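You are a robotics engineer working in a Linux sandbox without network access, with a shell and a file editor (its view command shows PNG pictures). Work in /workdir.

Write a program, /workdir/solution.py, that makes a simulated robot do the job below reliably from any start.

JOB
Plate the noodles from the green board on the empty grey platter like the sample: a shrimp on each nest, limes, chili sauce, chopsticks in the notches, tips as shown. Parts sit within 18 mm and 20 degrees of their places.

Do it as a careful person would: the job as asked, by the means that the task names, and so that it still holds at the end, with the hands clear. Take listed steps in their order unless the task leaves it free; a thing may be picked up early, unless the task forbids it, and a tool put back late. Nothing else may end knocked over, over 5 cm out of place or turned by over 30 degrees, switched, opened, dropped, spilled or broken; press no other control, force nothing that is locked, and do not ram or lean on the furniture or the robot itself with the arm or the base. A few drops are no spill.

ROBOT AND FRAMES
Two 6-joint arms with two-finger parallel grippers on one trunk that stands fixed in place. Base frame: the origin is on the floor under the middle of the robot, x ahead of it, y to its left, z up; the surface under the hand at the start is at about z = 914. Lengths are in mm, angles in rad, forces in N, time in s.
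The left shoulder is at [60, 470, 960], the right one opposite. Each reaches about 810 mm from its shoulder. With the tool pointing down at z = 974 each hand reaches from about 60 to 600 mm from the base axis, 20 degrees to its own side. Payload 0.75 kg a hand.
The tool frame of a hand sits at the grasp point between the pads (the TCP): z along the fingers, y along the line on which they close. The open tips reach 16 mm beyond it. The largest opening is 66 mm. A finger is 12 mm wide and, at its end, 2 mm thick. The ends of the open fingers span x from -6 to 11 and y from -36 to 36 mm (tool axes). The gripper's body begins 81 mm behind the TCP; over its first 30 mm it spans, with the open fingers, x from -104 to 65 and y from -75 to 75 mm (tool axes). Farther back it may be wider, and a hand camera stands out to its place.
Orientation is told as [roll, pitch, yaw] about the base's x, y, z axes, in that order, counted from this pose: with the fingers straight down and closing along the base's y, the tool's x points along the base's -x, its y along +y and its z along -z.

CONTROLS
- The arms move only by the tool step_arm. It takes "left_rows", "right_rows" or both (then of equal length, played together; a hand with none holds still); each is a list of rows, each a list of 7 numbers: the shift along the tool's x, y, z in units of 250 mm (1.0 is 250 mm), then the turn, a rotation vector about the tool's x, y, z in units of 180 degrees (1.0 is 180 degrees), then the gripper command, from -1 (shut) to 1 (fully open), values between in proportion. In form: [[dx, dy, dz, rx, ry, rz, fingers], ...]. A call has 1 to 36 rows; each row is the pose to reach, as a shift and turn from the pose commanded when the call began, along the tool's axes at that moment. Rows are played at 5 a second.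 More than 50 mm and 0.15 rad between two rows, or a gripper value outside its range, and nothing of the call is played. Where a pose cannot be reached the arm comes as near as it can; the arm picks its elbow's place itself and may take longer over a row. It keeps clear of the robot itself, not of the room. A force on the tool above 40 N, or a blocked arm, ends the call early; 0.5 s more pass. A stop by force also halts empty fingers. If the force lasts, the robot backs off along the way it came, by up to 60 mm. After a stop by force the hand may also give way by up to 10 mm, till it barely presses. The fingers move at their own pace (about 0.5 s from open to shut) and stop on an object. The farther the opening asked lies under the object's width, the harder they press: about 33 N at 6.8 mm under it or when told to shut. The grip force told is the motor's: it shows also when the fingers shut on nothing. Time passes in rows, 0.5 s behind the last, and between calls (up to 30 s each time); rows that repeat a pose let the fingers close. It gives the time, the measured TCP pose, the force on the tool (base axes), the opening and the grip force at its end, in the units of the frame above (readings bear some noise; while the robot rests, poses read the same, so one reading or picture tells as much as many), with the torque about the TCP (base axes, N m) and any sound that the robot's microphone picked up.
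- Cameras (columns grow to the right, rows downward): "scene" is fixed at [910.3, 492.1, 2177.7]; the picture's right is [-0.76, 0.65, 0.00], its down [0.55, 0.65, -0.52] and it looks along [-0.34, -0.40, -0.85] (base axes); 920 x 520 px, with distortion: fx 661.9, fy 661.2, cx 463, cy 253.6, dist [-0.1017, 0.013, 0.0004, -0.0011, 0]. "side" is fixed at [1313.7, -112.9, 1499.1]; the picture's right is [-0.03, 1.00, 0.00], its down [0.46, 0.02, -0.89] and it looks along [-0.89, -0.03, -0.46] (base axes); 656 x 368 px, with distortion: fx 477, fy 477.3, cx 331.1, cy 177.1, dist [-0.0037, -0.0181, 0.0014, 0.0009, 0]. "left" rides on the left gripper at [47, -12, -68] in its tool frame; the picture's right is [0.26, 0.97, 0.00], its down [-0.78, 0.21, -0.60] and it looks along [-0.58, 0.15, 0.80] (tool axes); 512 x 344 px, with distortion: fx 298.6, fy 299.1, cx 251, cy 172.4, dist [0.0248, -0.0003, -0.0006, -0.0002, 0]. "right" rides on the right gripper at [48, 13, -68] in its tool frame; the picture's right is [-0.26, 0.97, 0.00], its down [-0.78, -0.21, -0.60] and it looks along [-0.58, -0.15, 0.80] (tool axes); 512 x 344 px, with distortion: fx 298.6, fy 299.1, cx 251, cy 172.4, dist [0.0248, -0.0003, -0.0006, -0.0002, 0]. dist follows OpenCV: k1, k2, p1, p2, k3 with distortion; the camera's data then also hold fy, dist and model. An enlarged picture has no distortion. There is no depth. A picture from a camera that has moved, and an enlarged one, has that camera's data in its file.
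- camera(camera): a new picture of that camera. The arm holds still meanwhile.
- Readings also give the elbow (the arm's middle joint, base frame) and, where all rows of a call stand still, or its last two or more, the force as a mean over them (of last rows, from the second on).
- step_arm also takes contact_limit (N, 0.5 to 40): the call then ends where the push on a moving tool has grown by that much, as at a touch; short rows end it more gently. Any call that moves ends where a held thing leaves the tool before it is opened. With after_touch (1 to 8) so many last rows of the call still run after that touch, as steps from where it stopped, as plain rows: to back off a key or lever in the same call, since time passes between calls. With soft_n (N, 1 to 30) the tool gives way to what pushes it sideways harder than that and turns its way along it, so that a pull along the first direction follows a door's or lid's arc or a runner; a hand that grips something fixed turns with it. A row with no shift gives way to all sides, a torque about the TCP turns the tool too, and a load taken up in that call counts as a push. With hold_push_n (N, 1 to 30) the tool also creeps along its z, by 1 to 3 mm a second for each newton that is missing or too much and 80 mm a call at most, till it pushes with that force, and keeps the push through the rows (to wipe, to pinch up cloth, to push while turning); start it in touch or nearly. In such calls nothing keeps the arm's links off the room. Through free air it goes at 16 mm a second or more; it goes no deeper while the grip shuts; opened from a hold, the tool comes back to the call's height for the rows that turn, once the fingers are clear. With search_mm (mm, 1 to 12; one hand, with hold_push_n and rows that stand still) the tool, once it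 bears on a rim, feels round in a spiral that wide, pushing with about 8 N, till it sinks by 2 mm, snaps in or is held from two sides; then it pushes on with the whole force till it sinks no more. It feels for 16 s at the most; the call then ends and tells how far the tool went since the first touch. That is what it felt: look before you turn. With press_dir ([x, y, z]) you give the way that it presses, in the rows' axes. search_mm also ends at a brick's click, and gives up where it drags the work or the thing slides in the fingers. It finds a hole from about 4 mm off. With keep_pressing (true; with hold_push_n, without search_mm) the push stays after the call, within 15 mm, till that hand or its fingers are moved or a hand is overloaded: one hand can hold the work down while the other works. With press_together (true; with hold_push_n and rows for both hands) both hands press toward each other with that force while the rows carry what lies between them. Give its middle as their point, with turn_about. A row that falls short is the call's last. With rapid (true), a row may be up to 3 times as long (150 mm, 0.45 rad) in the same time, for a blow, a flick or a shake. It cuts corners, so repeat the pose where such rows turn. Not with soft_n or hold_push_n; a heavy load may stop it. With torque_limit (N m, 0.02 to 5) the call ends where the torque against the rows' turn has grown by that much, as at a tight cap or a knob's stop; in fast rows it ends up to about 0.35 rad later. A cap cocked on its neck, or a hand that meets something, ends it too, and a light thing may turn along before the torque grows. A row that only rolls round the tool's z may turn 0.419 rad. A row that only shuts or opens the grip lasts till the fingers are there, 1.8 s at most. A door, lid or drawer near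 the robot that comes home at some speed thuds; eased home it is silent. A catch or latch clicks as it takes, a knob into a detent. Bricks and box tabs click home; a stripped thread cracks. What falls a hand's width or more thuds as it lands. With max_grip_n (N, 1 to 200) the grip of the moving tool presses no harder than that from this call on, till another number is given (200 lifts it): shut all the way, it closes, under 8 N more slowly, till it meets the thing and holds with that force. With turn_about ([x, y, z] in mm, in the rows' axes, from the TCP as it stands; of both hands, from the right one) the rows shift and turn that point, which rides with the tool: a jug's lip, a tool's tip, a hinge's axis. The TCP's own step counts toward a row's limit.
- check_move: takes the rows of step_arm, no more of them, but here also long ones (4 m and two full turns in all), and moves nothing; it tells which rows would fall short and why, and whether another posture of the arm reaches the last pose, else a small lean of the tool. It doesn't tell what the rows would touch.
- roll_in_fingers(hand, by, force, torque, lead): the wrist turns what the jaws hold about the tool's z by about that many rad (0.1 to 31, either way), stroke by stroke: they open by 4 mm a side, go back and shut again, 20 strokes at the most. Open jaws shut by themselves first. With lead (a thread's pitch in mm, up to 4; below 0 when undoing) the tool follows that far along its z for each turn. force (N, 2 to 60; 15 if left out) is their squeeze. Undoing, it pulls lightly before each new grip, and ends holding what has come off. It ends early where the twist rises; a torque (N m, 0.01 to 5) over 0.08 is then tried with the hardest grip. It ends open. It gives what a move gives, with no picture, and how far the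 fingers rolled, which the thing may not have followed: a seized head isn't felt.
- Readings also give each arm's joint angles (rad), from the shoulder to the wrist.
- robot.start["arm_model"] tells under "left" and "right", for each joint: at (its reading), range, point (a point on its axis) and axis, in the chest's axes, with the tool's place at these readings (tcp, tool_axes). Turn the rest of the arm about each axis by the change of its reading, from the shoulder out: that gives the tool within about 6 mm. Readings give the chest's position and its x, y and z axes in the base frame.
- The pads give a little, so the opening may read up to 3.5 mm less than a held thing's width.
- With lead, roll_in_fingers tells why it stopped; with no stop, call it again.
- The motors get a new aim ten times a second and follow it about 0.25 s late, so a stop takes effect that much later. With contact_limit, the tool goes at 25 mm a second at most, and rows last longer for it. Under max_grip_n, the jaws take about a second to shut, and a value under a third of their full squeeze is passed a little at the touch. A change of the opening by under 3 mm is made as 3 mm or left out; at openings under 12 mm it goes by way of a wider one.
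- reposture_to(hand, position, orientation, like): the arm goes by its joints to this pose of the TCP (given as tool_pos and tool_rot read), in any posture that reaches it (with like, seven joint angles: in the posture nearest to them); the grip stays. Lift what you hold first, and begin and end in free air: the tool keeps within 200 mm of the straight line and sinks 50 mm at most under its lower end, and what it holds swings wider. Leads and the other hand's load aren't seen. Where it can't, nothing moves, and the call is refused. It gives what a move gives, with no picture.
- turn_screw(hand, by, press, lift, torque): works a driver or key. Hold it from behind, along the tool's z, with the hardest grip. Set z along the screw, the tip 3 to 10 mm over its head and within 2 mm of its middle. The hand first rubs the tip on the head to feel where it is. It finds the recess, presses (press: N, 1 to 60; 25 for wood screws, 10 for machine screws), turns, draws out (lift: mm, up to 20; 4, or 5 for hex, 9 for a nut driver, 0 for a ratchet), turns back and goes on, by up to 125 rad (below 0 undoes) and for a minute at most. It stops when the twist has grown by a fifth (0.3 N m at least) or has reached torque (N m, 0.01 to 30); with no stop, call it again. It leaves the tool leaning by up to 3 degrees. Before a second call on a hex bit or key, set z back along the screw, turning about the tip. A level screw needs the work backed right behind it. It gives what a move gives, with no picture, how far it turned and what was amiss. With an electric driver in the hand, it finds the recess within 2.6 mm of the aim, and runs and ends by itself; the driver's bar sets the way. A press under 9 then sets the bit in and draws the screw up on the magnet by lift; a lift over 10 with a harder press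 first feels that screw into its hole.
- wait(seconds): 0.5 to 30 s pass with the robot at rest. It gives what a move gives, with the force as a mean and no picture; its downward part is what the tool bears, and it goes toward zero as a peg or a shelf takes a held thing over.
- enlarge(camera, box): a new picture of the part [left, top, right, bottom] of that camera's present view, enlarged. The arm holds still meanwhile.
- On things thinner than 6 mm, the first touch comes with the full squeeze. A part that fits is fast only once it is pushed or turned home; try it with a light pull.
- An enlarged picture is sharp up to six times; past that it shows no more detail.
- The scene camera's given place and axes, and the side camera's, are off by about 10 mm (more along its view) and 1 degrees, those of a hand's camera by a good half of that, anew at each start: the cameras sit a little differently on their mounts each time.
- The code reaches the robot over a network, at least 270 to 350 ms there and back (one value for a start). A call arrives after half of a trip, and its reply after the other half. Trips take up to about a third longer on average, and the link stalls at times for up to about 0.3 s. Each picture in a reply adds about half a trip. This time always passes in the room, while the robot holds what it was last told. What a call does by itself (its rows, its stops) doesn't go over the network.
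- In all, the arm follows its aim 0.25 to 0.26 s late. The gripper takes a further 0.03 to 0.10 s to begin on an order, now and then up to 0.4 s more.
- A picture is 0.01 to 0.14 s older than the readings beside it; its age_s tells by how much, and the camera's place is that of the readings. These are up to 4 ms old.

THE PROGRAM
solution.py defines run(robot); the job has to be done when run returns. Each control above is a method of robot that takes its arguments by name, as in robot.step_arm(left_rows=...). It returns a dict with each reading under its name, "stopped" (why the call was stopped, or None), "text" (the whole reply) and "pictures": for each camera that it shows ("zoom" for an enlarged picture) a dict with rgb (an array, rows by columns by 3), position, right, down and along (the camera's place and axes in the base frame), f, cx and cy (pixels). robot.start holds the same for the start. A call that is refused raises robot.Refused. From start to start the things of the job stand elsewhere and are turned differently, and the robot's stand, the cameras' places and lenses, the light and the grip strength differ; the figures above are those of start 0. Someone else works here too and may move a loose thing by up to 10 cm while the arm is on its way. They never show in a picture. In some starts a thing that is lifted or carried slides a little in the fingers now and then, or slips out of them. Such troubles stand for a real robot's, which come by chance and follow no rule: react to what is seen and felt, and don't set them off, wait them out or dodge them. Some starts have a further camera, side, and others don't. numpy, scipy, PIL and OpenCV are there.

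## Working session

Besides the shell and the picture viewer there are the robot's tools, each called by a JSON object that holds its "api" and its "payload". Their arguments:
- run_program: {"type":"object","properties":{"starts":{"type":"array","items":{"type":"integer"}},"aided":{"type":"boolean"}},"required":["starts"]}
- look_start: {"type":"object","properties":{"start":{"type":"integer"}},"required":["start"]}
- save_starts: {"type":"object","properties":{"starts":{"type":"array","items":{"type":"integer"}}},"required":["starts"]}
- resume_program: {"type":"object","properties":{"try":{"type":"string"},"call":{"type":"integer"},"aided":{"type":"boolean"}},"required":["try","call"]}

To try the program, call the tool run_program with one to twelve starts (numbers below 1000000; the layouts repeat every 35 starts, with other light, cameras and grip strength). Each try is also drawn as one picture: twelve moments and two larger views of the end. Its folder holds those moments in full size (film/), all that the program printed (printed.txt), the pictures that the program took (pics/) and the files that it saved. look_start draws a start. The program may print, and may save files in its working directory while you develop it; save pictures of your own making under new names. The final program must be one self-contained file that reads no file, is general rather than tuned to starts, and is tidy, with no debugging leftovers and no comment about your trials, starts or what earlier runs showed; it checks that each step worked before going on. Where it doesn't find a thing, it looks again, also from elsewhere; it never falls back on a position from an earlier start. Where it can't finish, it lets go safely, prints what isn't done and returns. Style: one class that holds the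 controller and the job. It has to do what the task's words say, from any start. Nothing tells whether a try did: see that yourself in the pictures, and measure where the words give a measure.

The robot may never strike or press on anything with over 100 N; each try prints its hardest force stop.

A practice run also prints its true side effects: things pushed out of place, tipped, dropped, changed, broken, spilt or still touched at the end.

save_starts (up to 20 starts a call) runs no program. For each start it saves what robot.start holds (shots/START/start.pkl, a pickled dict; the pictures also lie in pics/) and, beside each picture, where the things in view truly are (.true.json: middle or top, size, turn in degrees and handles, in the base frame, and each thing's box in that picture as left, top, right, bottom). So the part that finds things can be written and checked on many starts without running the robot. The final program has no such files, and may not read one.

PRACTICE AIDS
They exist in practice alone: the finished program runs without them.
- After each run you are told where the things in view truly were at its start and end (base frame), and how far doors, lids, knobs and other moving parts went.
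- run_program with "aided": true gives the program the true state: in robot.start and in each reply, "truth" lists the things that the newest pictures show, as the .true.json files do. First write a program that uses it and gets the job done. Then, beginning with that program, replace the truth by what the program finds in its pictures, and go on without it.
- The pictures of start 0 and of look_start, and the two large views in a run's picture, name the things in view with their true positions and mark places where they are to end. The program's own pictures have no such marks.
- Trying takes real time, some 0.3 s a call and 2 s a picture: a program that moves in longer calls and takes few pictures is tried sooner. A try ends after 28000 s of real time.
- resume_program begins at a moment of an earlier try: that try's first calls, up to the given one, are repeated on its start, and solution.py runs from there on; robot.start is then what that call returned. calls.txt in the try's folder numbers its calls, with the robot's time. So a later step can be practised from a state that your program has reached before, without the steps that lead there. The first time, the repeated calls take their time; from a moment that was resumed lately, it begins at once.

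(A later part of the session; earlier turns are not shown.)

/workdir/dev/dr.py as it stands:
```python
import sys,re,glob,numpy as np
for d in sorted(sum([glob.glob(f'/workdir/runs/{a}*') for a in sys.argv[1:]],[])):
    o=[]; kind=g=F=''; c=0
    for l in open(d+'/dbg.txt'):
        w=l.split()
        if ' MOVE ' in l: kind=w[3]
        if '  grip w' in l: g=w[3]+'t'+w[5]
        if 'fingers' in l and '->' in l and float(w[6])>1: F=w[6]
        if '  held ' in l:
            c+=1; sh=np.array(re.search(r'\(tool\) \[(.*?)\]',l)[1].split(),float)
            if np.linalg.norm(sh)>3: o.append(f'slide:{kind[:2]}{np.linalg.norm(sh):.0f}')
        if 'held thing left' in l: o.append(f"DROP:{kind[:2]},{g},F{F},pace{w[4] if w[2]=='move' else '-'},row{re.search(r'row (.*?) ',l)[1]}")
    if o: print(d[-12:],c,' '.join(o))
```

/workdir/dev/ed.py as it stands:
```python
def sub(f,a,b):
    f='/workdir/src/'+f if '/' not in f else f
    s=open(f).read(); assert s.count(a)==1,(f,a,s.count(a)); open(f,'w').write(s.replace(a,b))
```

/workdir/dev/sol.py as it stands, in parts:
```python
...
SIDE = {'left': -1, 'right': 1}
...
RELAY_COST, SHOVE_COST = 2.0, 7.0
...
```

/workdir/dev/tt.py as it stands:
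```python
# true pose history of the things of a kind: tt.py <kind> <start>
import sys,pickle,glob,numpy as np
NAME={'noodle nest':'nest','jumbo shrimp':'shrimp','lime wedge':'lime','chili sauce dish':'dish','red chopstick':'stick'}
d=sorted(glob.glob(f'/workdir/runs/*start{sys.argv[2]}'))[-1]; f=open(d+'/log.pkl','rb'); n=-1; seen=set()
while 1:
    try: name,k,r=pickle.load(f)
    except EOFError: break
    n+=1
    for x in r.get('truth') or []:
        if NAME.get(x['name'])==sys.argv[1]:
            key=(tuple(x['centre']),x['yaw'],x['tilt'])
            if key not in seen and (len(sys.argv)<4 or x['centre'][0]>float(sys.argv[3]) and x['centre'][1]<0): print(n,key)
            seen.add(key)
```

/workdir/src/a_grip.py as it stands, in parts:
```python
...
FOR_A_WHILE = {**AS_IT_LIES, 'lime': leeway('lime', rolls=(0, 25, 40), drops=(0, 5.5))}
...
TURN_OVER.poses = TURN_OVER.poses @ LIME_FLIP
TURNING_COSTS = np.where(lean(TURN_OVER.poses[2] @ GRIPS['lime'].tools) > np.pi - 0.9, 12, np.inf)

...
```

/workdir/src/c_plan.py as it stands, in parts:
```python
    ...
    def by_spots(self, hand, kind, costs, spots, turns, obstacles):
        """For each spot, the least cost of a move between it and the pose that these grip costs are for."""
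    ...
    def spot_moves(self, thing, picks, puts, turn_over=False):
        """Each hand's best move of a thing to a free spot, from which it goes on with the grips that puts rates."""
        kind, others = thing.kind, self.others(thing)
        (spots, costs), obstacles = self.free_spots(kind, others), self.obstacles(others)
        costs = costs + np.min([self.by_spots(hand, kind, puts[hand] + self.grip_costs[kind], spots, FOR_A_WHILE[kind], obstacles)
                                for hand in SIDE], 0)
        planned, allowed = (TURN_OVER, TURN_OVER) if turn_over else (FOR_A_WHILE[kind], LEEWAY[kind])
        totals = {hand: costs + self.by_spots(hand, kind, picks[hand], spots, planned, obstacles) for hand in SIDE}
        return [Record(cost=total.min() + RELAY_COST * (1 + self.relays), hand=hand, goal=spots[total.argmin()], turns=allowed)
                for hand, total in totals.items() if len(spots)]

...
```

```bash
cd /workdir; cat dev/k1.py dev/mk.sh dev/harness.py dev/ed.py dev/sum.py dev/f.sh
```

```text
# kinematic dry run of the planner on the true layouts
import os,sys,time,pickle,json; t0=time.time()
from sol import *
np.set_printoptions(linewidth=220,suppress=True,precision=1)
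NAME={'noodle nest':'nest','jumbo shrimp':'shrimp','lime wedge':'lime','chili sauce dish':'dish','red chopstick':'stick'}
def layout(s):
    P=Plater(Record(start=pickle.load(open(f'/workdir/shots/{s}/start.pkl','rb')))); T={}
    for c in('scene','side','left','right'):
        try: L=json.load(open(f'/workdir/shots/{s}/pics/000_{c}.true.json'))['things']
        except FileNotFoundError: continue
        for t in L: T[t['name'],tuple(t['centre'])]=t
    T=list(T.values())
    if s==16 and not any(t['name']=='oblong platter' for t in T): T.append(dict(name='oblong platter',centre=[526,-71,923],yaw=-165))
    if s==16 and not any(t['name']=='garnish board' for t in T): T.append(dict(name='garnish board',centre=[461,296,926],yaw=-88))
    for n,k in(('oblong platter','platter'),('garnish board','board')):
        t=[t for t in T if t['name']==n][0]; P.state[SLOT[k]]=*t['centre'][:2],np.radians(t['yaw'])
    P.front_edge=(1e-4,-.02,min(P.state[SLOT['board']][0]-190,305)); P.map_ground()
    for t in T:
        if t['name'] in NAME:
            k=NAME[t['name']]; sh=KINDS[k].shape; tilt=t['tilt'] if t['tilt']<90 else abs(t['tilt']-120); R=about(Z,np.radians(t['yaw']+180*(t['tilt']>=90)))
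            az=np.linspace(0,2*np.pi,72); C=pose(turn(np.radians(tilt)*np.c_[np.cos(az),np.sin(az),0*az])@R,t['centre']); C=lowered(sh,C,P.ground)
            P.things.append(Record(kind=k,pose=C[C[:,2,3].argmin()],overturned=k=='lime' and (t['tilt']>=90 or 'FLIP' in os.environ)))
    return P
if __name__=='__main__':
 print('import',time.time()-t0,{k:len(g.costs) for k,g in GRIPS.items()})
 for s in map(int,sys.argv[1:]):
    try: P=layout(s)
    except IndexError: print(s,'no truth'); continue
    t0=time.time(); o=[]
    for r in range(30):
        pl=P.places()
        if all(p.thing for p in pl): break
        m=P.next_move(pl)
        if not m: o.append('STUCK '+str([p.kind for p in pl if not p.thing])); break
        if m.path is not None:
            th=m.thing; d=(m.path[-1]-m.path[0])[:3,3]*(1,1,0); d*=1-7/np.linalg.norm(d); th.pose=levelled(KINDS[th.kind].shape,shifted(th.pose,d),P.ground); o.append(f'{th.kind[:2]}{m.hand[0].upper()}~{m.cost:.0f}{d[:2].round()}t{180-np.degrees(lean(m.path[0])):.0f}'); continue
        g=P.choose_grip(m); th=m.thing; G=inverse(th.pose)@g.tool; tools=m.goal@m.turns.poses@G
        c=P.strain(m.hand,tools,g.opening,g.width,P.obstacles([t for t in P.things if t is not th]))+m.turns.costs
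        o+=bool(th.kind in('lime',) or m.cost>5.5)*[f"{th.kind[:2]}{m.hand[0].upper()}{'' if m.final else '^' if m.turns is TURN_OVER else '>'}{m.cost:.0f}[{180-np.degrees(lean(g.tool)):.0f},{180-np.degrees(lean(tools[c.argmin()])):.0f}{'' if th.kind not in('shrimp','lime') else ',w%.0f'%g.width}]"]; th.pose=m.goal; th.overturned&=m.turns is not TURN_OVER
    print(s,len(P.things),r,f'{time.time()-t0:.0f}s',' '.join(o),flush=True)
#!/bin/bash
cd /workdir/src; cat $(ls [a-z]_*.py) > ../dev/sol.py
"""development wrapper: logs everything, the controller itself never sees the truth"""
import pickle,time,traceback,sys
from sol import *
import sol,viz
np.set_printoptions(linewidth=220,suppress=True,precision=1)
NAME={'noodle nest':'nest','jumbo shrimp':'shrimp','lime wedge':'lime','chili sauce dish':'dish','red chopstick':'stick'}
class Log:
    def __init__(s,robot,start=None):
        s.r=robot; s.start=start or robot.start; s.Refused=robot.Refused; s.n=0; s.truth=s.start.get('truth'); s.f=open('log.pkl','wb'); pickle.dump(('start',{},s.start),s.f); s.t0=time.time()
    def __getattr__(s,name):
        def f(**k):
            r=getattr(s.r,name)(**k); s.n+=1; q=dict(r); q['pictures']={}
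            for c,p in r.get('pictures',{}).items():
                q['pictures'][c]=dict(p,rgb=cv2.imencode('.png',p['rgb'])[1]); s.truth=r.get('truth')
            pickle.dump((name,k,q),s.f); s.f.flush(); return r
        return f
OUT=None; SNAP=False
def say(*a):
    global OUT
    OUT=OUT or open('dbg.txt','w'); print(*a,file=OUT,flush=True)
class Dbg(Plater):
    mv=None; sights=()
    def play(s,hand,aims,**k):
        s.mv=s.mv or open('moves.pkl','wb'); s.played=aims; return super().play(hand,aims,**k)
    def tag(s): return f"[{s.robot.n} {s.readings['t']:.0f}s]"
    def move(s,hand,w,pace,**k):
        q0=joints_of(hand,s.read_tool(hand)); a0=s.aim[hand]; s.played=[]; ok=super().move(hand,w,pace,**k); pickle.dump(dict(hand=hand,q0=q0,a0=a0,aims=np.array(s.played),a1=s.aim[hand],q1=joints_of(hand,s.read_tool(hand)),ok=ok,pace=pace,held=s.held and s.held.kind,n=s.robot.n),s.mv); s.mv.flush(); T=s.within_reach(hand,w[-1]); M=s.tool(hand)
        say(s.tag(),'   move',hand[0],pace,'to',T[:3,3],'err',M[:3,3]-T[:3,3],f'{np.degrees(np.linalg.norm(difference(T,M)[3:])):.1f}',f'up {s.upward_push(hand):.1f}','w',s.readings[hand+'_gripper_width'],s.readings[hand+'_finger_force'],(s.readings['stopped'] or '')[:70],'SHORT'*('out of reach' in s.readings['text']),s.readings.get('sound') or s.readings.get('sounds') or ''); return ok
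    def set_fingers(s,hand,o,**k):
        w=super().set_fingers(hand,o,**k); say(s.tag(),'   fingers',round(o,1),'->',w,s.readings[hand+'_finger_force'],(s.readings['stopped'] or '')[:60]); return w
    def cmp(s,t):
        T=[x for x in s.robot.truth or [] if NAME.get(x['name'])==t.kind]
        if not T: return ''
        G=s.gauge(); p=transform(G,t.pose[None,:3,3])[0]; x=min(T,key=lambda x:np.linalg.norm(p-x['centre']))
        return f"err {p-x['centre']} yaw {0 if KINDS[t.kind].round else np.degrees(wrapped(np.arctan2(t.pose[1,0],t.pose[0,0])+heading(G)-np.radians(x['yaw']))):.0f} tilt {np.degrees(lean(t.pose)):.0f}/{x['tilt']}"
    def gauge(s):
        s.tt=getattr(s,'tt',{})
        for x in (s.robot.start.get('truth') or [])*(not s.tt)+(s.robot.truth or []): s.tt[x['name']]=np.array(x['centre'],float)
        try: A=np.array([s.tt['oblong platter'],s.tt['garnish board']])[:,:2]
        except KeyError: return np.eye(4)
        B=np.array([s.tray('platter')[:2,3],s.tray('board')[:2,3]]); a=np.arctan2(*(A[1]-A[0])[::-1])-np.arctan2(*(B[1]-B[0])[::-1]); R=about(Z,a)
        return pose(R,np.append(A.mean(0),0)-R@np.append(B.mean(0),0))
    def snap(s,view):
        if 'L' not in s.robot.__dict__ and SNAP: cv2.imwrite(f'v{s.robot.n:03d}.jpg',viz.draw(s,view),[1,85])
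    def misplaced_trays(s,view):
        w=super().misplaced_trays(view); say(s.tag(),'  see',view.name,' '.join(f'{x.name[0]}{x.share*10:.0f}' for x in s.sights if x.share==x.share),'WRONG'*len(w))
        if s.held: s.snap(view)
        return w
    def track(s,view,t,focus):
        old=t.pose.copy(); super().track(view,t,focus); d=difference(old,t.pose); d[5]*=not KINDS[t.kind].round
        if not s.knows(t): say(f'        LOST {t.kind} {old[:3,3]} m{t.match:.2f}',s.cmp(t))
        elif np.linalg.norm(d[:3])>2.5 or np.linalg.norm(d[3:])>.15 or focus: say(f'        upd {t.kind} {t.pose[:3,3]} by {np.linalg.norm(d[:3]):.1f}/{np.degrees(np.linalg.norm(d[3:])):.0f} m{t.match:.2f} e{t.edge:.2f} {s.cmp(t)}',*(['lines',np.round(t.__dict__.pop('lines'),3).tolist(),'OVERTURNED'*int(t.overturned)] if hasattr(t,'lines') else []))
        if focus: s.snap(view)
    def detect(s,view,least=1.05):
        n=len(s.things); super().detect(view,least); s.snap(view)
        for t in s.things[n:]: say(f'        NEW {t.kind} {t.pose[:3,3]} m{t.match:.2f} e{t.edge:.2f} {s.cmp(t)}')
    def check_held(s,view):
        old=s.held.in_hand; super().check_held(view); d=difference(old,s.held.in_hand); say(s.tag(),'  held',s.held.kind,'shift(tool)',s.held.in_hand[:3,3]-old[:3,3],'turn',np.degrees(old[:3,:3]@d[3:]),f'm{s.held.match:.2f} e{s.held.edge:.2f}',s.cmp(s.held))
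    def calibrate(s):
        ok=super().calibrate(); G=s.gauge(); say(s.tag(),'calibrated',ok,'vote',round(s.notch_vote,1),' '.join(f'{x.name[0]}{x.share*10:.0f}' for x in s.sights if x.share==x.share),'gauge',G[:2,3],'edge',np.polyval(s.front_edge,[-300,100,500]),*[np.degrees(s.state[SLOT[h,'joints']]) for h in SIDE]); return ok
    def dump(s):
        D={k:v for k,v in s.__dict__.items() if k not in('robot','mv','sights','ground','wider_ground','focus','room','fits')}
        D['things']=[Record(**{k:(None if k=='view' else v) for k,v in t.__dict__.items()}) for t in s.things]
        D['readings']={k:v for k,v in s.readings.items() if k!='pictures'}; D['n']=s.robot.n; D['truth']=s.robot.truth
        pickle.dump(D,open(f'st{s.robot.n:03d}.pkl','wb'))
    @classmethod
    def resumed(cls,robot,folder,n):
        import lg
        D=pickle.load(open(f'/workdir/runs/{folder}/st{n:03d}.pkl','rb')); start=pickle.load(open(f'/workdir/runs/{folder}/log.pkl','rb'))[2]
        robot=Log(robot,start); D.pop('grip_costs',0); robot.n=D.pop('n'); robot.truth=D.pop('truth'); s=cls(robot); s.__dict__.update(D); s.map_ground(); return s
    def next_move(s,places):
        s.dump(); t0=time.time(); m=super().next_move(places); say(s.tag(),'PLACES',''.join('x' if p.thing else '-' for p in places),'missing',s.missing(),f'real {time.time()-s.robot.t0:.0f}s')
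        if m: s.focus=m.thing; say(s.tag(),'MOVE',m.thing.kind,m.hand,'shove' if m.path is not None else 'final' if m.final else 'flip' if m.turns is TURN_OVER else 'relay',f'cost {m.cost:.1f}',m.thing.pose[:3,3],f'lean {np.degrees(lean(m.thing.pose)):.0f}','->',(m.goal if m.path is None else m.path[-1])[:3,3],s.cmp(m.thing))
        return m
    def choose_grip(s,m,near=None):
        g=super().choose_grip(m,near); say(s.tag(),'  grip',g and f'w{g.width} tilt {180-np.degrees(lean(g.tool)):.0f} at {g.tool[:3,3]}'); return g
    def pick(s,m):
        ok=super().pick(m)
        if not ok: say(s.tag(),'PICK FAILED')
        return ok
def run(robot,cls=Dbg):
    try:
        P=cls(Log(robot)); e=P.work(); print('empty:',[p.kind for p in e or []]); say('END',[p.kind for p in e or []])
    except Exception: say(traceback.format_exc()); print(traceback.format_exc()[-600:])
def sub(f,a,b):
    f='/workdir/src/'+f if '/' not in f else f
    s=open(f).read(); assert s.count(a)==1,(f,a,s.count(a)); open(f,'w').write(s.replace(a,b))
import sys,re,glob
for d in sorted(sum([glob.glob(f'/workdir/runs/{a}*') for a in sys.argv[1:]],[])):
    L=open(d+'/dbg.txt').read().split('\n'); o=[]; n=''
    last=''
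    for l in L:
        m=re.match(r'\[(\d+) (\d+)s\]',l); n=m[1] if m else n
        if 'calibrated' in l: o.append('cal '+' '.join(l.split()[3:6]))
        if ' MOVE ' in l: w=l.split(); o.append(f"{n}:{w[3][:2]}{w[4][0].upper()}{'>'*(w[5]=='relay')}{'~'*(w[5]=='shove')}{'^'*(w[5]=='flip')}{float(w[7]):.0f}")
        if 'PICK FAILED' in l: o.append('FAIL')
        if 'LOST' in l: o.append('lost-'+l.split()[1][:2])
        if 'WRONG' in l: o.append('WRONG')
        if 'SHORT' in l: o.append('SHORT@'+n)
        if 'stopped' in l: o.append(('DROP@' if 'held' in l else 'STOP@')+n)
        if 'missing' in l and 'missing []' not in l: o.append('miss'+re.search(r'missing (\[.*\])',l)[1].replace("'",''))
        if 'PLACES' in l: last=l.split()[3]+' '+l.split()[1]+' real '+l.split()[-1]
        if 'Error' in l or l.startswith('END'): o.append(l[:150])
    print(d.split('/')[-1],' '.join(o),'|',last)
#!/bin/bash
awk -v a=$2 -v b=$3 '{ if (match($0,/^\[[0-9]+/)) n=substr($0,2,RLENGTH-1)+0; if (n>=a && n<=b) print }' $(ls -d /workdir/runs/*$1 | tail -1)/dbg.txt | cut -c1-${4:-190}
```

```bash
cd /workdir/dev; export OMP_NUM_THREADS=1; python - <<'E'
from ed import sub
sub('c_plan.py',"""        costs = costs + np.min([self.by_spots(hand, kind, puts[hand] + self.grip_costs[kind], spots, FOR_A_WHILE[kind], obstacles)
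                                for hand in SIDE], 0)
        planned, allowed""","""        onward = np.min([self.by_spots(hand, kind, puts[hand] + self.grip_costs[kind], spots, FOR_A_WHILE[kind], obstacles)
                         for hand in SIDE], 0)
        costs = costs + (np.minimum(onward, 3 * RELAY_COST) if turn_over else onward)
        planned, allowed""")
sub('a_grip.py',"> np.pi - 0.9, 12, np.inf)","> np.pi - 0.9, 18, np.inf)")
E
./mk.sh; (python k1.py 3 34 > /tmp/a.txt &  FLIP=1 python k1.py 16 2 9 6 > /tmp/b.txt; wait); cut -c1-400 /tmp/a.txt /tmp/b.txt; cat ../solution.py
```

```text
import 2.6259446144104004 {'nest': 52, 'dish': 52, 'lime': 372, 'shrimp': 520, 'stick': 936}
3 11 17 56s liL5[2,32,w52] liL^20[48,42,w52] liL1[8,8,w22] stL>7[24,24] stL>6[24,24]
34 11 22 87s liL>3[11,11,w22] liR0[8,8,w22] liL~12[12. 22.]t32 liL^16[48,42,w52] liR0[8,8,w22]
import 2.6585497856140137 {'nest': 52, 'dish': 52, 'lime': 372, 'shrimp': 520, 'stick': 936}
16 11 21 64s neL>7[0,0] shL>13[0,0,w44] shR10[48,55,w44] shL>7[0,0,w44] liL>23[8,8,w22] liR^22[40,50,w52] liL>12[8,8,w22] liR10[49,49,w22] liL^21[40,50,w52] liR3[25,25,w22]
2 11 21 57s liL^17[40,50,w52] liR1[18,18,w22] liL>42[41,41,w22] liR^14[40,50,w52] liR0[8,8,w22]
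9 11 21 70s liL~11[-60.   0.]t32 liL^15[40,50,w52] liR0[11,11,w22] liL>24[16,16,w52] liR^15[48,42,w52] liR0[8,8,w22]
6 11 22 65s neL>7[0,0] shL>9[0,0,w44] shR7[40,47,w44] shL>6[0,0,w44] liL>24[16,16,w52] liR>23[8,8,w22] liR^19[40,50,w52] liR9[41,41,w22] liL>25[25,25,w22] liL^20[48,42,w52] liR3[18,18,w22]
import sys; sys.path.insert(0,'/workdir/dev')
from harness import run
```

{"api": "run_program", "payload": {"starts": [458,454,493,489,463,468], "aided": true}}

```text
start 458: the program ran to its end; ended at 1136 s after 414 calls; force stops 0; side effects: none; picture: runs/029_start458/film.png
truly, at the start (base frame, mm): oblong platter middle [405.0, -68.0, 923.0], turned -77.0 degrees; noodle nest middle [547.0, 462.0, 939.0], turned 3.0 degrees; noodle nest middle [578.0, 337.0, 936.0], turned 92.0 degrees; noodle nest middle [523.0, 248.0, 939.0], turned -88.0 degrees; jumbo shrimp middle [437.0, 425.0, 931.0], turned -88.0 degrees; jumbo shrimp middle [499.0, 349.0, 931.0], turned 109.0 degrees; jumbo shrimp middle [444.0, 276.0, 931.0], turned 52.0 degrees; lime wedge middle [506.0, 136.0, 929.0], turned 7.0 degrees; lime wedge middle [284.0, 438.0, 919.0], turned -91.0 degrees; chili sauce dish middle [580.0, 138.0, 931.0], turned 159.0 degrees; red chopstick middle [385.0, 348.0, 942.0], turned -178.0 degrees; red chopstick middle [349.0, 347.0, 942.0], turned -178.0 degrees; garnish board middle [442.0, 316.0, 926.0], turned -88.0 degrees
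truly, at the end (base frame, mm): oblong platter middle [405.0, -68.0, 923.0], turned -77.0 degrees; noodle nest middle [415.0, 53.0, 935.0], turned -98.0 degrees; noodle nest middle [431.0, -19.0, 935.0], turned 50.0 degrees; noodle nest middle [443.0, -90.0, 935.0], turned -91.0 degrees; jumbo shrimp middle [444.0, -90.0, 957.0], turned -55.0 degrees; jumbo shrimp middle [431.0, -19.0, 957.0], turned -58.0 degrees; jumbo shrimp middle [414.0, 51.0, 957.0], turned -56.0 degrees; lime wedge middle [355.0, -35.0, 930.0], turned -78.0 degrees; lime wedge middle [341.0, 32.0, 930.0], turned -78.0 degrees; chili sauce dish middle [372.0, -115.0, 931.0], turned 165.0 degrees; red chopstick middle [434.0, -198.0, 931.0], turned -78.0 degrees; red chopstick middle [427.0, -174.0, 931.0], turned -78.0 degrees; sample dish middle [466.0, -464.0, 966.0], turned -78.0 degrees
empty: []

start 454: the program ran to its end; ended at 1314 s after 490 calls; force stops 0; side effects: none; picture: runs/029_start454/film.png
truly, at the start (base frame, mm): oblong platter middle [469.0, -169.0, 923.0], turned 16.0 degrees; noodle nest middle [528.0, 381.0, 935.0], turned 103.0 degrees; noodle nest middle [517.0, 210.0, 939.0], turned -88.0 degrees; noodle nest middle [547.0, 136.0, 939.0], turned 19.0 degrees; jumbo shrimp middle [522.0, 275.0, 931.0], turned -179.0 degrees; jumbo shrimp middle [431.0, 290.0, 931.0], turned 46.0 degrees; jumbo shrimp middle [435.0, 193.0, 931.0], turned 118.0 degrees; lime wedge middle [591.0, 57.0, 922.0], turned -91.0 degrees; lime wedge middle [459.0, 91.0, 934.0], turned 152.0 degrees; chili sauce dish middle [356.0, 43.0, 935.0], turned 34.0 degrees; red chopstick middle [384.0, 223.0, 942.0], turned -178.0 degrees; red chopstick middle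 [348.0, 221.0, 942.0], turned -178.0 degrees; garnish board middle [440.0, 190.0, 926.0], turned -88.0 degrees
truly, at the end (base frame, mm): oblong platter middle [469.0, -169.0, 923.0], turned 16.0 degrees; noodle nest middle [489.0, -126.0, 935.0], turned -62.0 degrees; noodle nest middle [418.0, -145.0, 935.0], turned -131.0 degrees; noodle nest middle [349.0, -165.0, 935.0], turned -13.0 degrees; jumbo shrimp middle [490.0, -125.0, 957.0], turned 35.0 degrees; jumbo shrimp middle [420.0, -144.0, 957.0], turned 37.0 degrees; jumbo shrimp middle [349.0, -165.0, 957.0], turned 37.0 degrees; lime wedge middle [442.0, -221.0, 930.0], turned 16.0 degrees; lime wedge middle [373.0, -240.0, 930.0], turned 18.0 degrees; chili sauce dish middle [518.0, -198.0, 931.0], turned 36.0 degrees; red chopstick middle [600.0, -135.0, 931.0], turned 16.0 degrees; red chopstick middle [575.0, -144.0, 931.0], turned 15.0 degrees; sample dish middle [524.0, -540.0, 966.0], turned -74.0 degrees
empty: []

start 493: the program ran to its end; ended at 1116 s after 429 calls; force stops 0; side effects: none; picture: runs/029_start493/film.png
truly, at the start (base frame, mm): oblong platter middle [405.0, -68.0, 923.0], turned -77.0 degrees; noodle nest middle [547.0, 462.0, 939.0], turned 3.0 degrees; noodle nest middle [578.0, 337.0, 936.0], turned 92.0 degrees; noodle nest middle [523.0, 248.0, 939.0], turned -88.0 degrees; jumbo shrimp middle [437.0, 426.0, 931.0], turned -88.0 degrees; jumbo shrimp middle [498.0, 349.0, 931.0], turned 109.0 degrees; jumbo shrimp middle [444.0, 276.0, 931.0], turned 52.0 degrees; lime wedge middle [506.0, 136.0, 929.0], turned 7.0 degrees; lime wedge middle [283.0, 438.0, 919.0], turned -91.0 degrees; chili sauce dish middle [580.0, 138.0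, 931.0], turned 159.0 degrees; red chopstick middle [385.0, 348.0, 942.0], turned -178.0 degrees; red chopstick middle [349.0, 347.0, 942.0], turned -178.0 degrees; garnish board middle [442.0, 316.0, 926.0], turned -88.0 degrees
truly, at the end (base frame, mm): oblong platter middle [405.0, -68.0, 923.0], turned -77.0 degrees; noodle nest middle [447.0, -90.0, 935.0], turned -2.0 degrees; noodle nest middle [431.0, -19.0, 935.0], turned 61.0 degrees; noodle nest middle [414.0, 54.0, 935.0], turned -105.0 degrees; jumbo shrimp middle [430.0, -18.0, 957.0], turned -56.0 degrees; jumbo shrimp middle [448.0, -91.0, 957.0], turned -59.0 degrees; jumbo shrimp middle [417.0, 52.0, 957.0], turned -56.0 degrees; lime wedge middle [354.0, -36.0, 930.0], turned -77.0 degrees; lime wedge middle [340.0, 33.0, 930.0], turned -76.0 degrees; chili sauce dish middle [372.0, -115.0, 931.0], turned 167.0 degrees; red chopstick middle [425.0, -173.0, 931.0], turned -77.0 degrees; red chopstick middle [434.0, -199.0, 931.0], turned -78.0 degrees; sample dish middle [466.0, -463.0, 966.0], turned -78.0 degrees
empty: []

start 489: the program ran to its end; ended at 1844 s after 637 calls; force stops 0; side effects: none; picture: runs/029_start489/film.png
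truly, at the start (base frame, mm): oblong platter middle [469.0, -169.0, 923.0], turned 16.0 degrees; noodle nest middle [528.0, 381.0, 935.0], turned 103.0 degrees; noodle nest middle [517.0, 210.0, 939.0], turned -88.0 degrees; noodle nest middle [547.0, 136.0, 939.0], turned 19.0 degrees; jumbo shrimp middle [522.0, 275.0, 931.0], turned -179.0 degrees; jumbo shrimp middle [431.0, 290.0, 931.0], turned 46.0 degrees; jumbo shrimp middle [435.0, 193.0, 931.0], turned 118.0 degrees; lime wedge middle [591.0, 57.0, 922.0], turned -91.0 degrees; lime wedge middle [459.0, 91.0, 934.0], turned 152.0 degrees; chili sauce dish middle [356.0, 43.0, 935.0], turned 34.0 degrees; red chopstick middle [384.0, 223.0, 942.0], turned -178.0 degrees; red chopstick middle [348.0, 221.0, 942.0], turned -178.0 degrees; garnish board middle [440.0, 190.0, 926.0], turned -88.0 degrees
truly, at the end (base frame, mm): oblong platter middle [469.0, -169.0, 923.0], turned 16.0 degrees; noodle nest middle [486.0, -128.0, 935.0], turned -49.0 degrees; noodle nest middle [346.0, -166.0, 935.0], turned -118.0 degrees; noodle nest middle [418.0, -146.0, 935.0], turned -14.0 degrees; jumbo shrimp middle [492.0, -131.0, 957.0], turned 32.0 degrees; jumbo shrimp middle [419.0, -146.0, 957.0], turned 35.0 degrees; jumbo shrimp middle [348.0, -164.0, 957.0], turned 37.0 degrees; lime wedge middle [441.0, -219.0, 930.0], turned 19.0 degrees; lime wedge middle [372.0, -239.0, 930.0], turned 17.0 degrees; chili sauce dish middle [519.0, -198.0, 931.0], turned 38.0 degrees; red chopstick middle [598.0, -136.0, 931.0], turned 16.0 degrees; red chopstick middle [574.0, -142.0, 931.0], turned 16.0 degrees; sample dish middle [524.0, -540.0, 966.0], turned -74.0 degrees
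empty: []

start 463: the program ran to its end; ended at 1143 s after 447 calls; force stops 0; side effects: none; picture: runs/029_start463/film.png
truly, at the start (base frame, mm): oblong platter middle [486.0, -209.0, 923.0], turned 10.0 degrees; noodle nest middle [500.0, 329.0, 939.0], turned -82.0 degrees; noodle nest middle [556.0, 259.0, 939.0], turned 105.0 degrees; noodle nest middle [524.0, 154.0, 939.0], turned -82.0 degrees; jumbo shrimp middle [421.0, 352.0, 931.0], turned 99.0 degrees; jumbo shrimp middle [432.0, 249.0, 931.0], turned -12.0 degrees; jumbo shrimp middle [333.0, 79.0, 931.0], turned -80.0 degrees; lime wedge middle [559.0, 348.0, 929.0], turned -85.0 degrees; lime wedge middle [523.0, 75.0, 934.0], turned -153.0 degrees; chili sauce dish middle [407.0, 93.0, 935.0], turned 93.0 degrees; red chopstick middle [378.0, 241.0, 942.0], turned -172.0 degrees; red chopstick middle [342.0, 236.0, 942.0], turned -172.0 degrees; garnish board middle [437.0, 214.0, 926.0], turned -82.0 degrees
truly, at the end (base frame, mm): oblong platter middle [486.0, -209.0, 923.0], turned 10.0 degrees; noodle nest middle [509.0, -170.0, 935.0], turned -133.0 degrees; noodle nest middle [438.0, -184.0, 935.0], turned 43.0 degrees; noodle nest middle [365.0, -196.0, 935.0], turned -120.0 degrees; jumbo shrimp middle [440.0, -181.0, 957.0], turned 33.0 degrees; jumbo shrimp middle [368.0, -192.0, 957.0], turned 30.0 degrees; jumbo shrimp middle [511.0, -167.0, 957.0], turned 28.0 degrees; lime wedge middle [454.0, -256.0, 930.0], turned 14.0 degrees; lime wedge middle [384.0, -270.0, 930.0], turned 11.0 degrees; chili sauce dish middle [533.0, -241.0, 931.0], turned -17.0 degrees; red chopstick middle [591.0, -190.0, 931.0], turned 11.0 degrees; red chopstick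 middle [619.0, -185.0, 931.0], turned 10.0 degrees; sample dish middle [468.0, -551.0, 966.0], turned -86.0 degrees
empty: []

start 468: the program ran to its end; ended at 1205 s after 483 calls; force stops 0; side effects: none; picture: runs/029_start468/film.png
truly, at the start (base frame, mm): oblong platter middle [529.0, -112.0, 923.0], turned -25.0 degrees; noodle nest middle [555.0, 442.0, 939.0], turned -102.0 degrees; noodle nest middle [608.0, 344.0, 939.0], turned -62.0 degrees; noodle nest middle [595.0, 249.0, 939.0], turned 158.0 degrees; jumbo shrimp middle [488.0, 408.0, 931.0], turned -88.0 degrees; jumbo shrimp middle [401.0, 180.0, 931.0], turned 163.0 degrees; jumbo shrimp middle [372.0, 91.0, 921.0], turned 1.0 degrees; lime wedge middle [571.0, 174.0, 934.0], turned 2.0 degrees; lime wedge middle [412.0, 479.0, 929.0], turned 179.0 degrees; chili sauce dish middle [491.0, 165.0, 935.0], turned 57.0 degrees; red chopstick middle [436.0, 332.0, 942.0], turned -178.0 degrees; red chopstick middle [400.0, 330.0, 942.0], turned -178.0 degrees
truly, at the end (base frame, mm): oblong platter middle [529.0, -112.0, 923.0], turned -25.0 degrees; noodle nest middle [449.0, -29.0, 935.0], turned 174.0 degrees; noodle nest middle [505.0, -59.0, 935.0], turned -99.0 degrees; noodle nest middle [569.0, -92.0, 935.0], turned 61.0 degrees; jumbo shrimp middle [509.0, -62.0, 957.0], turned -7.0 degrees; jumbo shrimp middle [449.0, -32.0, 957.0], turned -6.0 degrees; jumbo shrimp middle [572.0, -94.0, 957.0], turned 0.0 degrees; lime wedge middle [476.0, -131.0, 930.0], turned -24.0 degrees; lime wedge middle [409.0, -101.0, 930.0], turned -25.0 degrees; chili sauce dish middle [548.0, -165.0, 931.0], turned 21.0 degrees; red chopstick middle [650.0, -173.0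, 931.0], turned -26.0 degrees; red chopstick middle [626.0, -162.0, 931.0], turned -26.0 degrees; sample dish middle [555.0, -483.0, 966.0], turned -103.0 degrees
empty: []
```

```bash
cd /workdir/dev; python sum.py 029; python dr.py 029 | cut -c1-200; grep -h OVERTURNED ../runs/029*/dbg.txt | cut -c1-170
```

```text
029_start454 cal True vote 3.7 39:neL>3 59:neR0 76:neL>3 94:neR0 112:neL>3 133:neR0 151:shL>3 169:shR0 189:shL>3 208:shR0 228:shL>3 247:shR0 264:liL>3 283:liR0 304:liL~20 318:liL>20 FAIL 323:liL~20 335:liL>11 FAIL 340:liL~25 353:liL>21 376:liR0 397:diR0 417:stL>6 437:stR2 454:stL>5 472:stR3 END [] | xxxxxxxxxxx 1310s] real 1671s
029_start458 cal True vote 2.8 41:neL0 61:neL0 80:neL>2 97:neR0 115:shL0 134:shL>3 153:shR0 171:shL>2 190:shR0 209:liL1 FAIL 214:liL>6 FAIL 219:liL~8 232:liL3 DROP@246 253:liL3 275:liL^18 294:liL1 316:diL2 335:stL>6 355:stR0 374:stL>6 395:stR0 END [] | xxxxxxxxxxx 1131s] real 1452s
029_start463 cal True vote 2.4 41:neL>3 59:neR0 79:neL>3 99:neR0 118:neL>3 135:neR0 155:shR2 174:shL>3 192:shR0 210:shL>3 229:shR0 248:liL>4 272:liR0 293:liL~7 305:liL>3 325:liR0 346:diR2 369:stL>4 388:stR1 409:stL>4 WRONG 430:stR1 END [] | xxxxxxxxxxx 1139s] real 1472s
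029_start468 cal True vote 2.2 38:neL>4 55:neL4 76:neL>5 94:neR2 WRONG 113:shR3 WRONG 133:shL4 152:shL2 171:liL>4 189:liR1 DROP@201 FAIL 207:liR3 DROP@218 FAIL 224:liR5 DROP@235 FAIL 241:liR6 DROP@257 266:liL>4 DROP@277 289:liR2 WRONG 312:liL>10 332:liR4 FAIL 350:liR5 369:diL>4 387:diR1 406:stL>6 424:stR3 444:stL>6 465:stR2 WRONG END [] | xxxxxxxxxxx 1201s] real 1500s
029_start489 cal True vote 2.2 39:neL>3 57:neR0 80:neL>3 101:neR0 119:neL>3 140:neR0 158:shL>3 176:shR0 195:shL>3 214:shR0 233:shL>3 256:shR0 276:liL>3 300:liR0 320:liL>15 FAIL 327:liL~26 338:liL~19 349:liL~19 360:liL~19 372:liL~19 385:liL~19 398:liL~18 409:liL~19 420:liL~18 432:liL~18 444:liL~18 455:diR0 476:stL>6 494:stR1 512:stL>5 530:stR2 548:stR7 568:liL>14 WRONG FAIL 573:liL~18 589:liL>12 608:liR1 END [] | xxxxxxxxxxx 1840s] real 2230s
029_start493 cal True vote 1.7 39:neL0 56:neL0 75:neL>2 98:neR0 118:shL0 138:shL>3 157:shR0 177:shL>2 197:shR0 217:liL1 FAIL 222:liL~8 233:liL>4 257:liR0 281:liL^16 301:liL5 326:diL3 346:stL>7 369:stR0 389:stL>6 411:stR0 END [] | xxxxxxxxxxx 1112s] real 1434s
029_start458 17 DROP:li,w21.5t18,F10.5,pace24,row5
029_start468 17 DROP:li,w21.5t18,F10.0,pace3,row4 DROP:li,w21.5t18,F9.9,pace3,row3 DROP:li,w21.5t25,F10.1,pace3,row3 DROP:li,w21.5t11,F10.5,pace24,row5 DROP:li,w52.0t0,F10.9,pace24,row30
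        upd lime [286.5 442.5 924.4] by 0.4/1 m0.82 e0.91 err [2.2 1.4 5.4] yaw -179 tilt 0/120 lines [0.002, 0.321] OVERTURNED
        upd lime [288.1 439.7 924.4] by 0.4/0 m0.85 e0.84 err [3.1 1.  5.4] yaw -179 tilt 0/120 lines [0.001, 0.354] OVERTURNED
```

View /workdir/runs/029_start489/film.png

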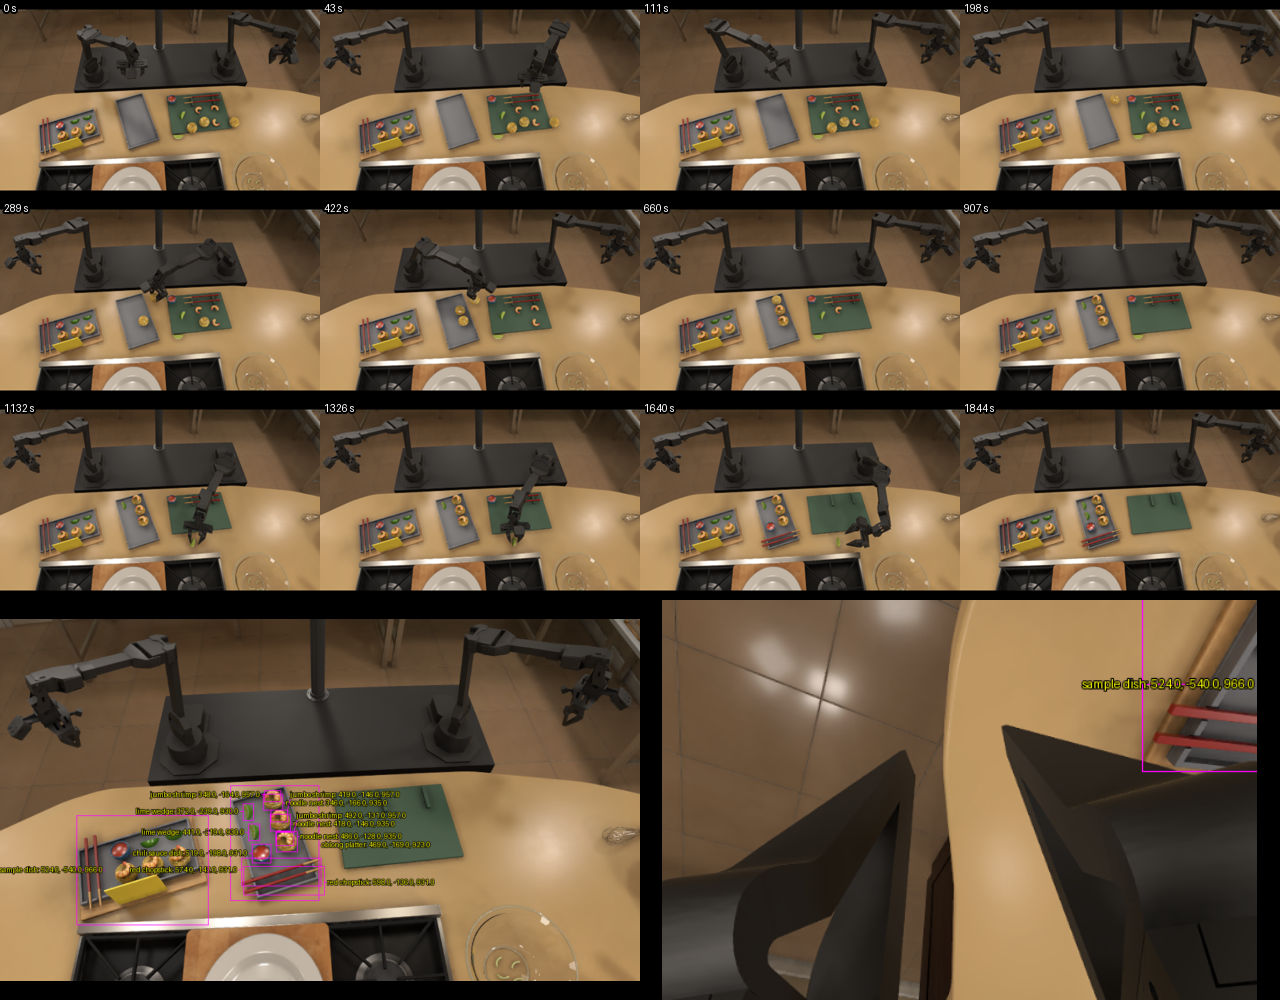

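```bash
cd /workdir/dev; ./f.sh 489 320 372 175 | grep -v "see scene"; python tt.py lime 489 500
```

```text
[320 871s] PLACES xxxxxx-x--- missing [] real 1130s
[320 871s] MOVE lime left relay cost 14.6 [585.7  53.3 922.7] lean 121 -> [360.  -45.  924.4] err [-5.6 -0.   0.7] yaw -179 tilt 121/109
[320 871s]   grip w52.0 tilt 42 at [578.2  54.7 940.8]
[322 890s]    move l 36 to [546.3  57.3 976.6] err [-0.6 -2.5  2.1] 0.6 up 1.7 w 64.2 0.0   
[323 890s]   see left p9 b10 
        upd lime [589.9  55.4 921.7] by 5.4/178 m0.82 e0.67 err [-0.8  1.7 -0.3] yaw 4 tilt 112/109
[323 890s]   grip None
[323 890s] PICK FAILED
[325 907s]    move l 42 to [ 250.  700. 1140.] err [-1.   0.8  0.9] 0.4 up 0.1 w 64.2 0.1   
[327 907s] PLACES xxxxxx-x--- missing [] real 1170s
[327 907s] MOVE lime left shove cost 26.5 [590.2  55.3 921.7] lean 112 -> [599.4  83.4 937.1] err [-0.6  1.7 -0.3] yaw 4 tilt 112/109
[328 922s]    move l 36 to [561.4  68.4 984.9] err [-1.7 -1.2 -0.6] 0.4 up -1.7 w 61.4 0.1   
[329 922s]   see left b10 
        upd lime [590.7  54.6 921.8] by 0.8/5 m0.88 e0.91 err [-0.3  1.  -0.2] yaw 5 tilt 109/109
[330 924s]    move l 8 to [566.9  65.2 974.7] err [ 0.5  2.6 -0.6] 0.1 up -0.0 w 61.4 0.0   
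[331 926s]    move l 6 to [583.4  55.7 944.2] err [-0.4  0.3  0.4] 0.2 up -1.3 w 61.4 0.1   
[332 929s]    move l 5 to [599.4  83.4 937.1] err [ 0.2 -1.5  1.1] 0.2 up -0.0 w 61.4 0.1   
[333 930s]    move l 5 to [597.6  80.3 937.1] err [-0.6 -1.6 -0.8] 0.2 up 0.7 w 61.4 0.0   
[334 931s]    fingers 60.9 -> 61.4 0.1 
[335 934s]    move l 10 to [573.9  91.8 979.1] err [ 1.3 -0.8 -0.5] 0.2 up -0.3 w 61.4 0.1   
[336 940s]    move l 42 to [ 250.  700. 1140.] err [ 0.2 -1.2  1.9] 0.4 up 0.4 w 61.4 0.1   
        NEW lime [600.7  59.8 921.8] m0.90 e0.92 err [0.8 0.3 0.8] yaw -0 tilt 117/122
[338 940s] PLACES xxxxxx-x--- missing [] real 1212s
[338 940s] MOVE lime left shove cost 18.9 [600.8  59.7 921.8] lean 117 -> [610.4  88.5 934.2] err [0.8 0.3 0.8] yaw -0 tilt 117/122
[339 958s]    move l 36 to [572.3  73.5 980.7] err [-2.1 -1.3  0.5] 0.2 up -0.8 w 55.5 0.1   
[340 958s]   see left b9 
        upd lime [600.8  59.9 921.3] by 0.7/3 m0.94 e0.90 err [0.8 0.6 0.3] yaw 1 tilt 120/122
[341 960s]    move l 8 to [577.9  70.3 970.5] err [-0.1  1.8 -0.6] 0.2 up -1.6 w 55.5 0.1   
[342 963s]    move l 6 to [594.4  60.7 940. ] err [0.6 0.3 0.6] 0.1 up -1.8 w 55.5 0.0   
[343 966s]    move l 5 to [610.4  88.5 934.2] err [ 1.  -0.4  0.1] 0.3 up 0.5 w 55.5 0.0   
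[344 967s]    move l 5 to [608.6  85.4 934.2] err [ 0.1 -0.1  0.1] 0.1 up -0.6 w 55.5 0.0   
[345 968s]    fingers 55.0 -> 55.5 0.0 
[346 970s]    move l 10 to [585.6  98.6 977.2] err [ 1.  -0.3  0.3] 0.2 up 0.7 w 55.5 0.1   
[347 977s]    move l 42 to [ 250.  700. 1140.] err [ 0.1 -0.1  0.6] 0.3 up -0.1 w 55.5 0.1   
        NEW lime [605.4  74.6 923.3] m0.87 e0.90 err [1.3 0.4 1.3] yaw 1 tilt 105/109
[349 977s] PLACES xxxxxx-x--- missing [] real 1252s
[349 977s] MOVE lime left shove cost 18.6 [605.5  74.6 923.3] lean 105 -> [620.4 112.5 934.2] err [1.3 0.4 1.3] yaw 1 tilt 105/109
[350 994s]    move l 36 to [577.3  88.8 974.9] err [-1.  -0.4  0. ] 0.2 up -1.1 w 38.6 0.1   
[351 994s]   see left b10 
        upd lime [605.2  74.4 922.2] by 1.2/4 m0.84 e0.67 err [1.  0.2 0.2] yaw 2 tilt 105/109
[352 999s]    move l 8 to [582.8  85.6 964.7] err [1.5 0.5 0.3] 0.1 up -0.9 w 38.6 0.1   
[353 1001s]    move l 6 to [599.4  76.1 934.2] err [-0.3  0.5 -0.3] 0.2 up -1.3 w 38.6 0.1   
[354 1004s]    move l 5 to [620.4 112.5 934.2] err [ 0.7  0.3 -0.6] 0.2 up -0.2 w 38.6 0.1   
[355 1005s]    move l 5 to [618.  108.4 934.2] err [-0.3 -1.  -0.8] 0.2 up -0.6 w 38.6 0.0   
[356 1006s]    fingers 38.7 -> 38.6 0.1 
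[357 1009s]    move l 10 to [595.  120.5 976.3] err [ 0.4 -0.2 -0.1] 0.1 up 0.0 w 38.6 0.0   
[358 1015s]    move l 42 to [ 250.  700. 1140.] err [0.2 0.5 1.3] 0.1 up -0.3 w 38.6 0.0   
        NEW lime [627.1 100.3 922.5] m0.85 e0.92 err [1.7 0.2 0.5] yaw 1 tilt 108/109
[360 1015s] PLACES xxxxxx-x--- missing [] real 1298s
[360 1015s] MOVE lime left shove cost 19.1 [627.  100.3 922.5] lean 108 -> [609.7  82.4 934.2] err [1.7 0.2 0.5] yaw 1 tilt 108/109
[361 1033s]    move l 36 to [598.7 114.2 974.9] err [-1.9 -1.5 -0.8] 0.3 up -0.7 w 38.6 0.0   
[362 1033s]   see left  
        upd lime [628.   99.3 919.9] by 2.9/5 m0.84 e0.80 err [ 2.7 -0.8 -2.1] yaw 2 tilt 109/109
[363 1037s]    move l 8 to [604.2 111.  964.7] err [ 0.8  1.1 -1.3] 0.2 up -1.3 w 38.6 0.1   
[364 1039s]    move l 6 to [620.7 101.4 934.2] err [-0.1  1.4 -1.6] 0.2 up -1.3 w 38.6 0.0   
[365 1040s]    move l 6 to [620.7 101.4 934.2] err [ 0.3 -0.2 -1.4] 0.3 up -1.7 w 38.6 0.0   
[366 1043s]    move l 5 to [609.7  82.4 934.2] err [ 0.3  0.3 -0.8] 0.1 up -0.8 w 38.6 0.0   
[367 1044s]    move l 5 to [610.9  84.5 934.2] err [-0.8  0.3 -1.6] 0.4 up -1.1 w 38.6 0.1   
[368 1045s]    fingers 39.6 -> 38.6 0.2 
[369 1048s]    move l 10 to [587.8  98.2 975.2] err [ 1.6 -0.5 -0.9] 0.2 up -0.1 w 38.6 0.0   
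[370 1054s]    move l 42 to [ 250.  700. 1140.] err [0.5 0.4 1. ] 0.2 up -0.3 w 38.6 0.0   
        NEW lime [619.7  87.7 923.4] m0.88 e0.87 err [1.4 0.6 1.4] yaw -0 tilt 106/109
[372 1054s] PLACES xxxxxx-x--- missing [] real 1347s
[372 1054s] MOVE lime left shove cost 19.0 [619.7  87.7 923.4] lean 106 -> [616.8 118.9 931.2] err [1.4 0.5 1.4] yaw -0 tilt 106/109
```

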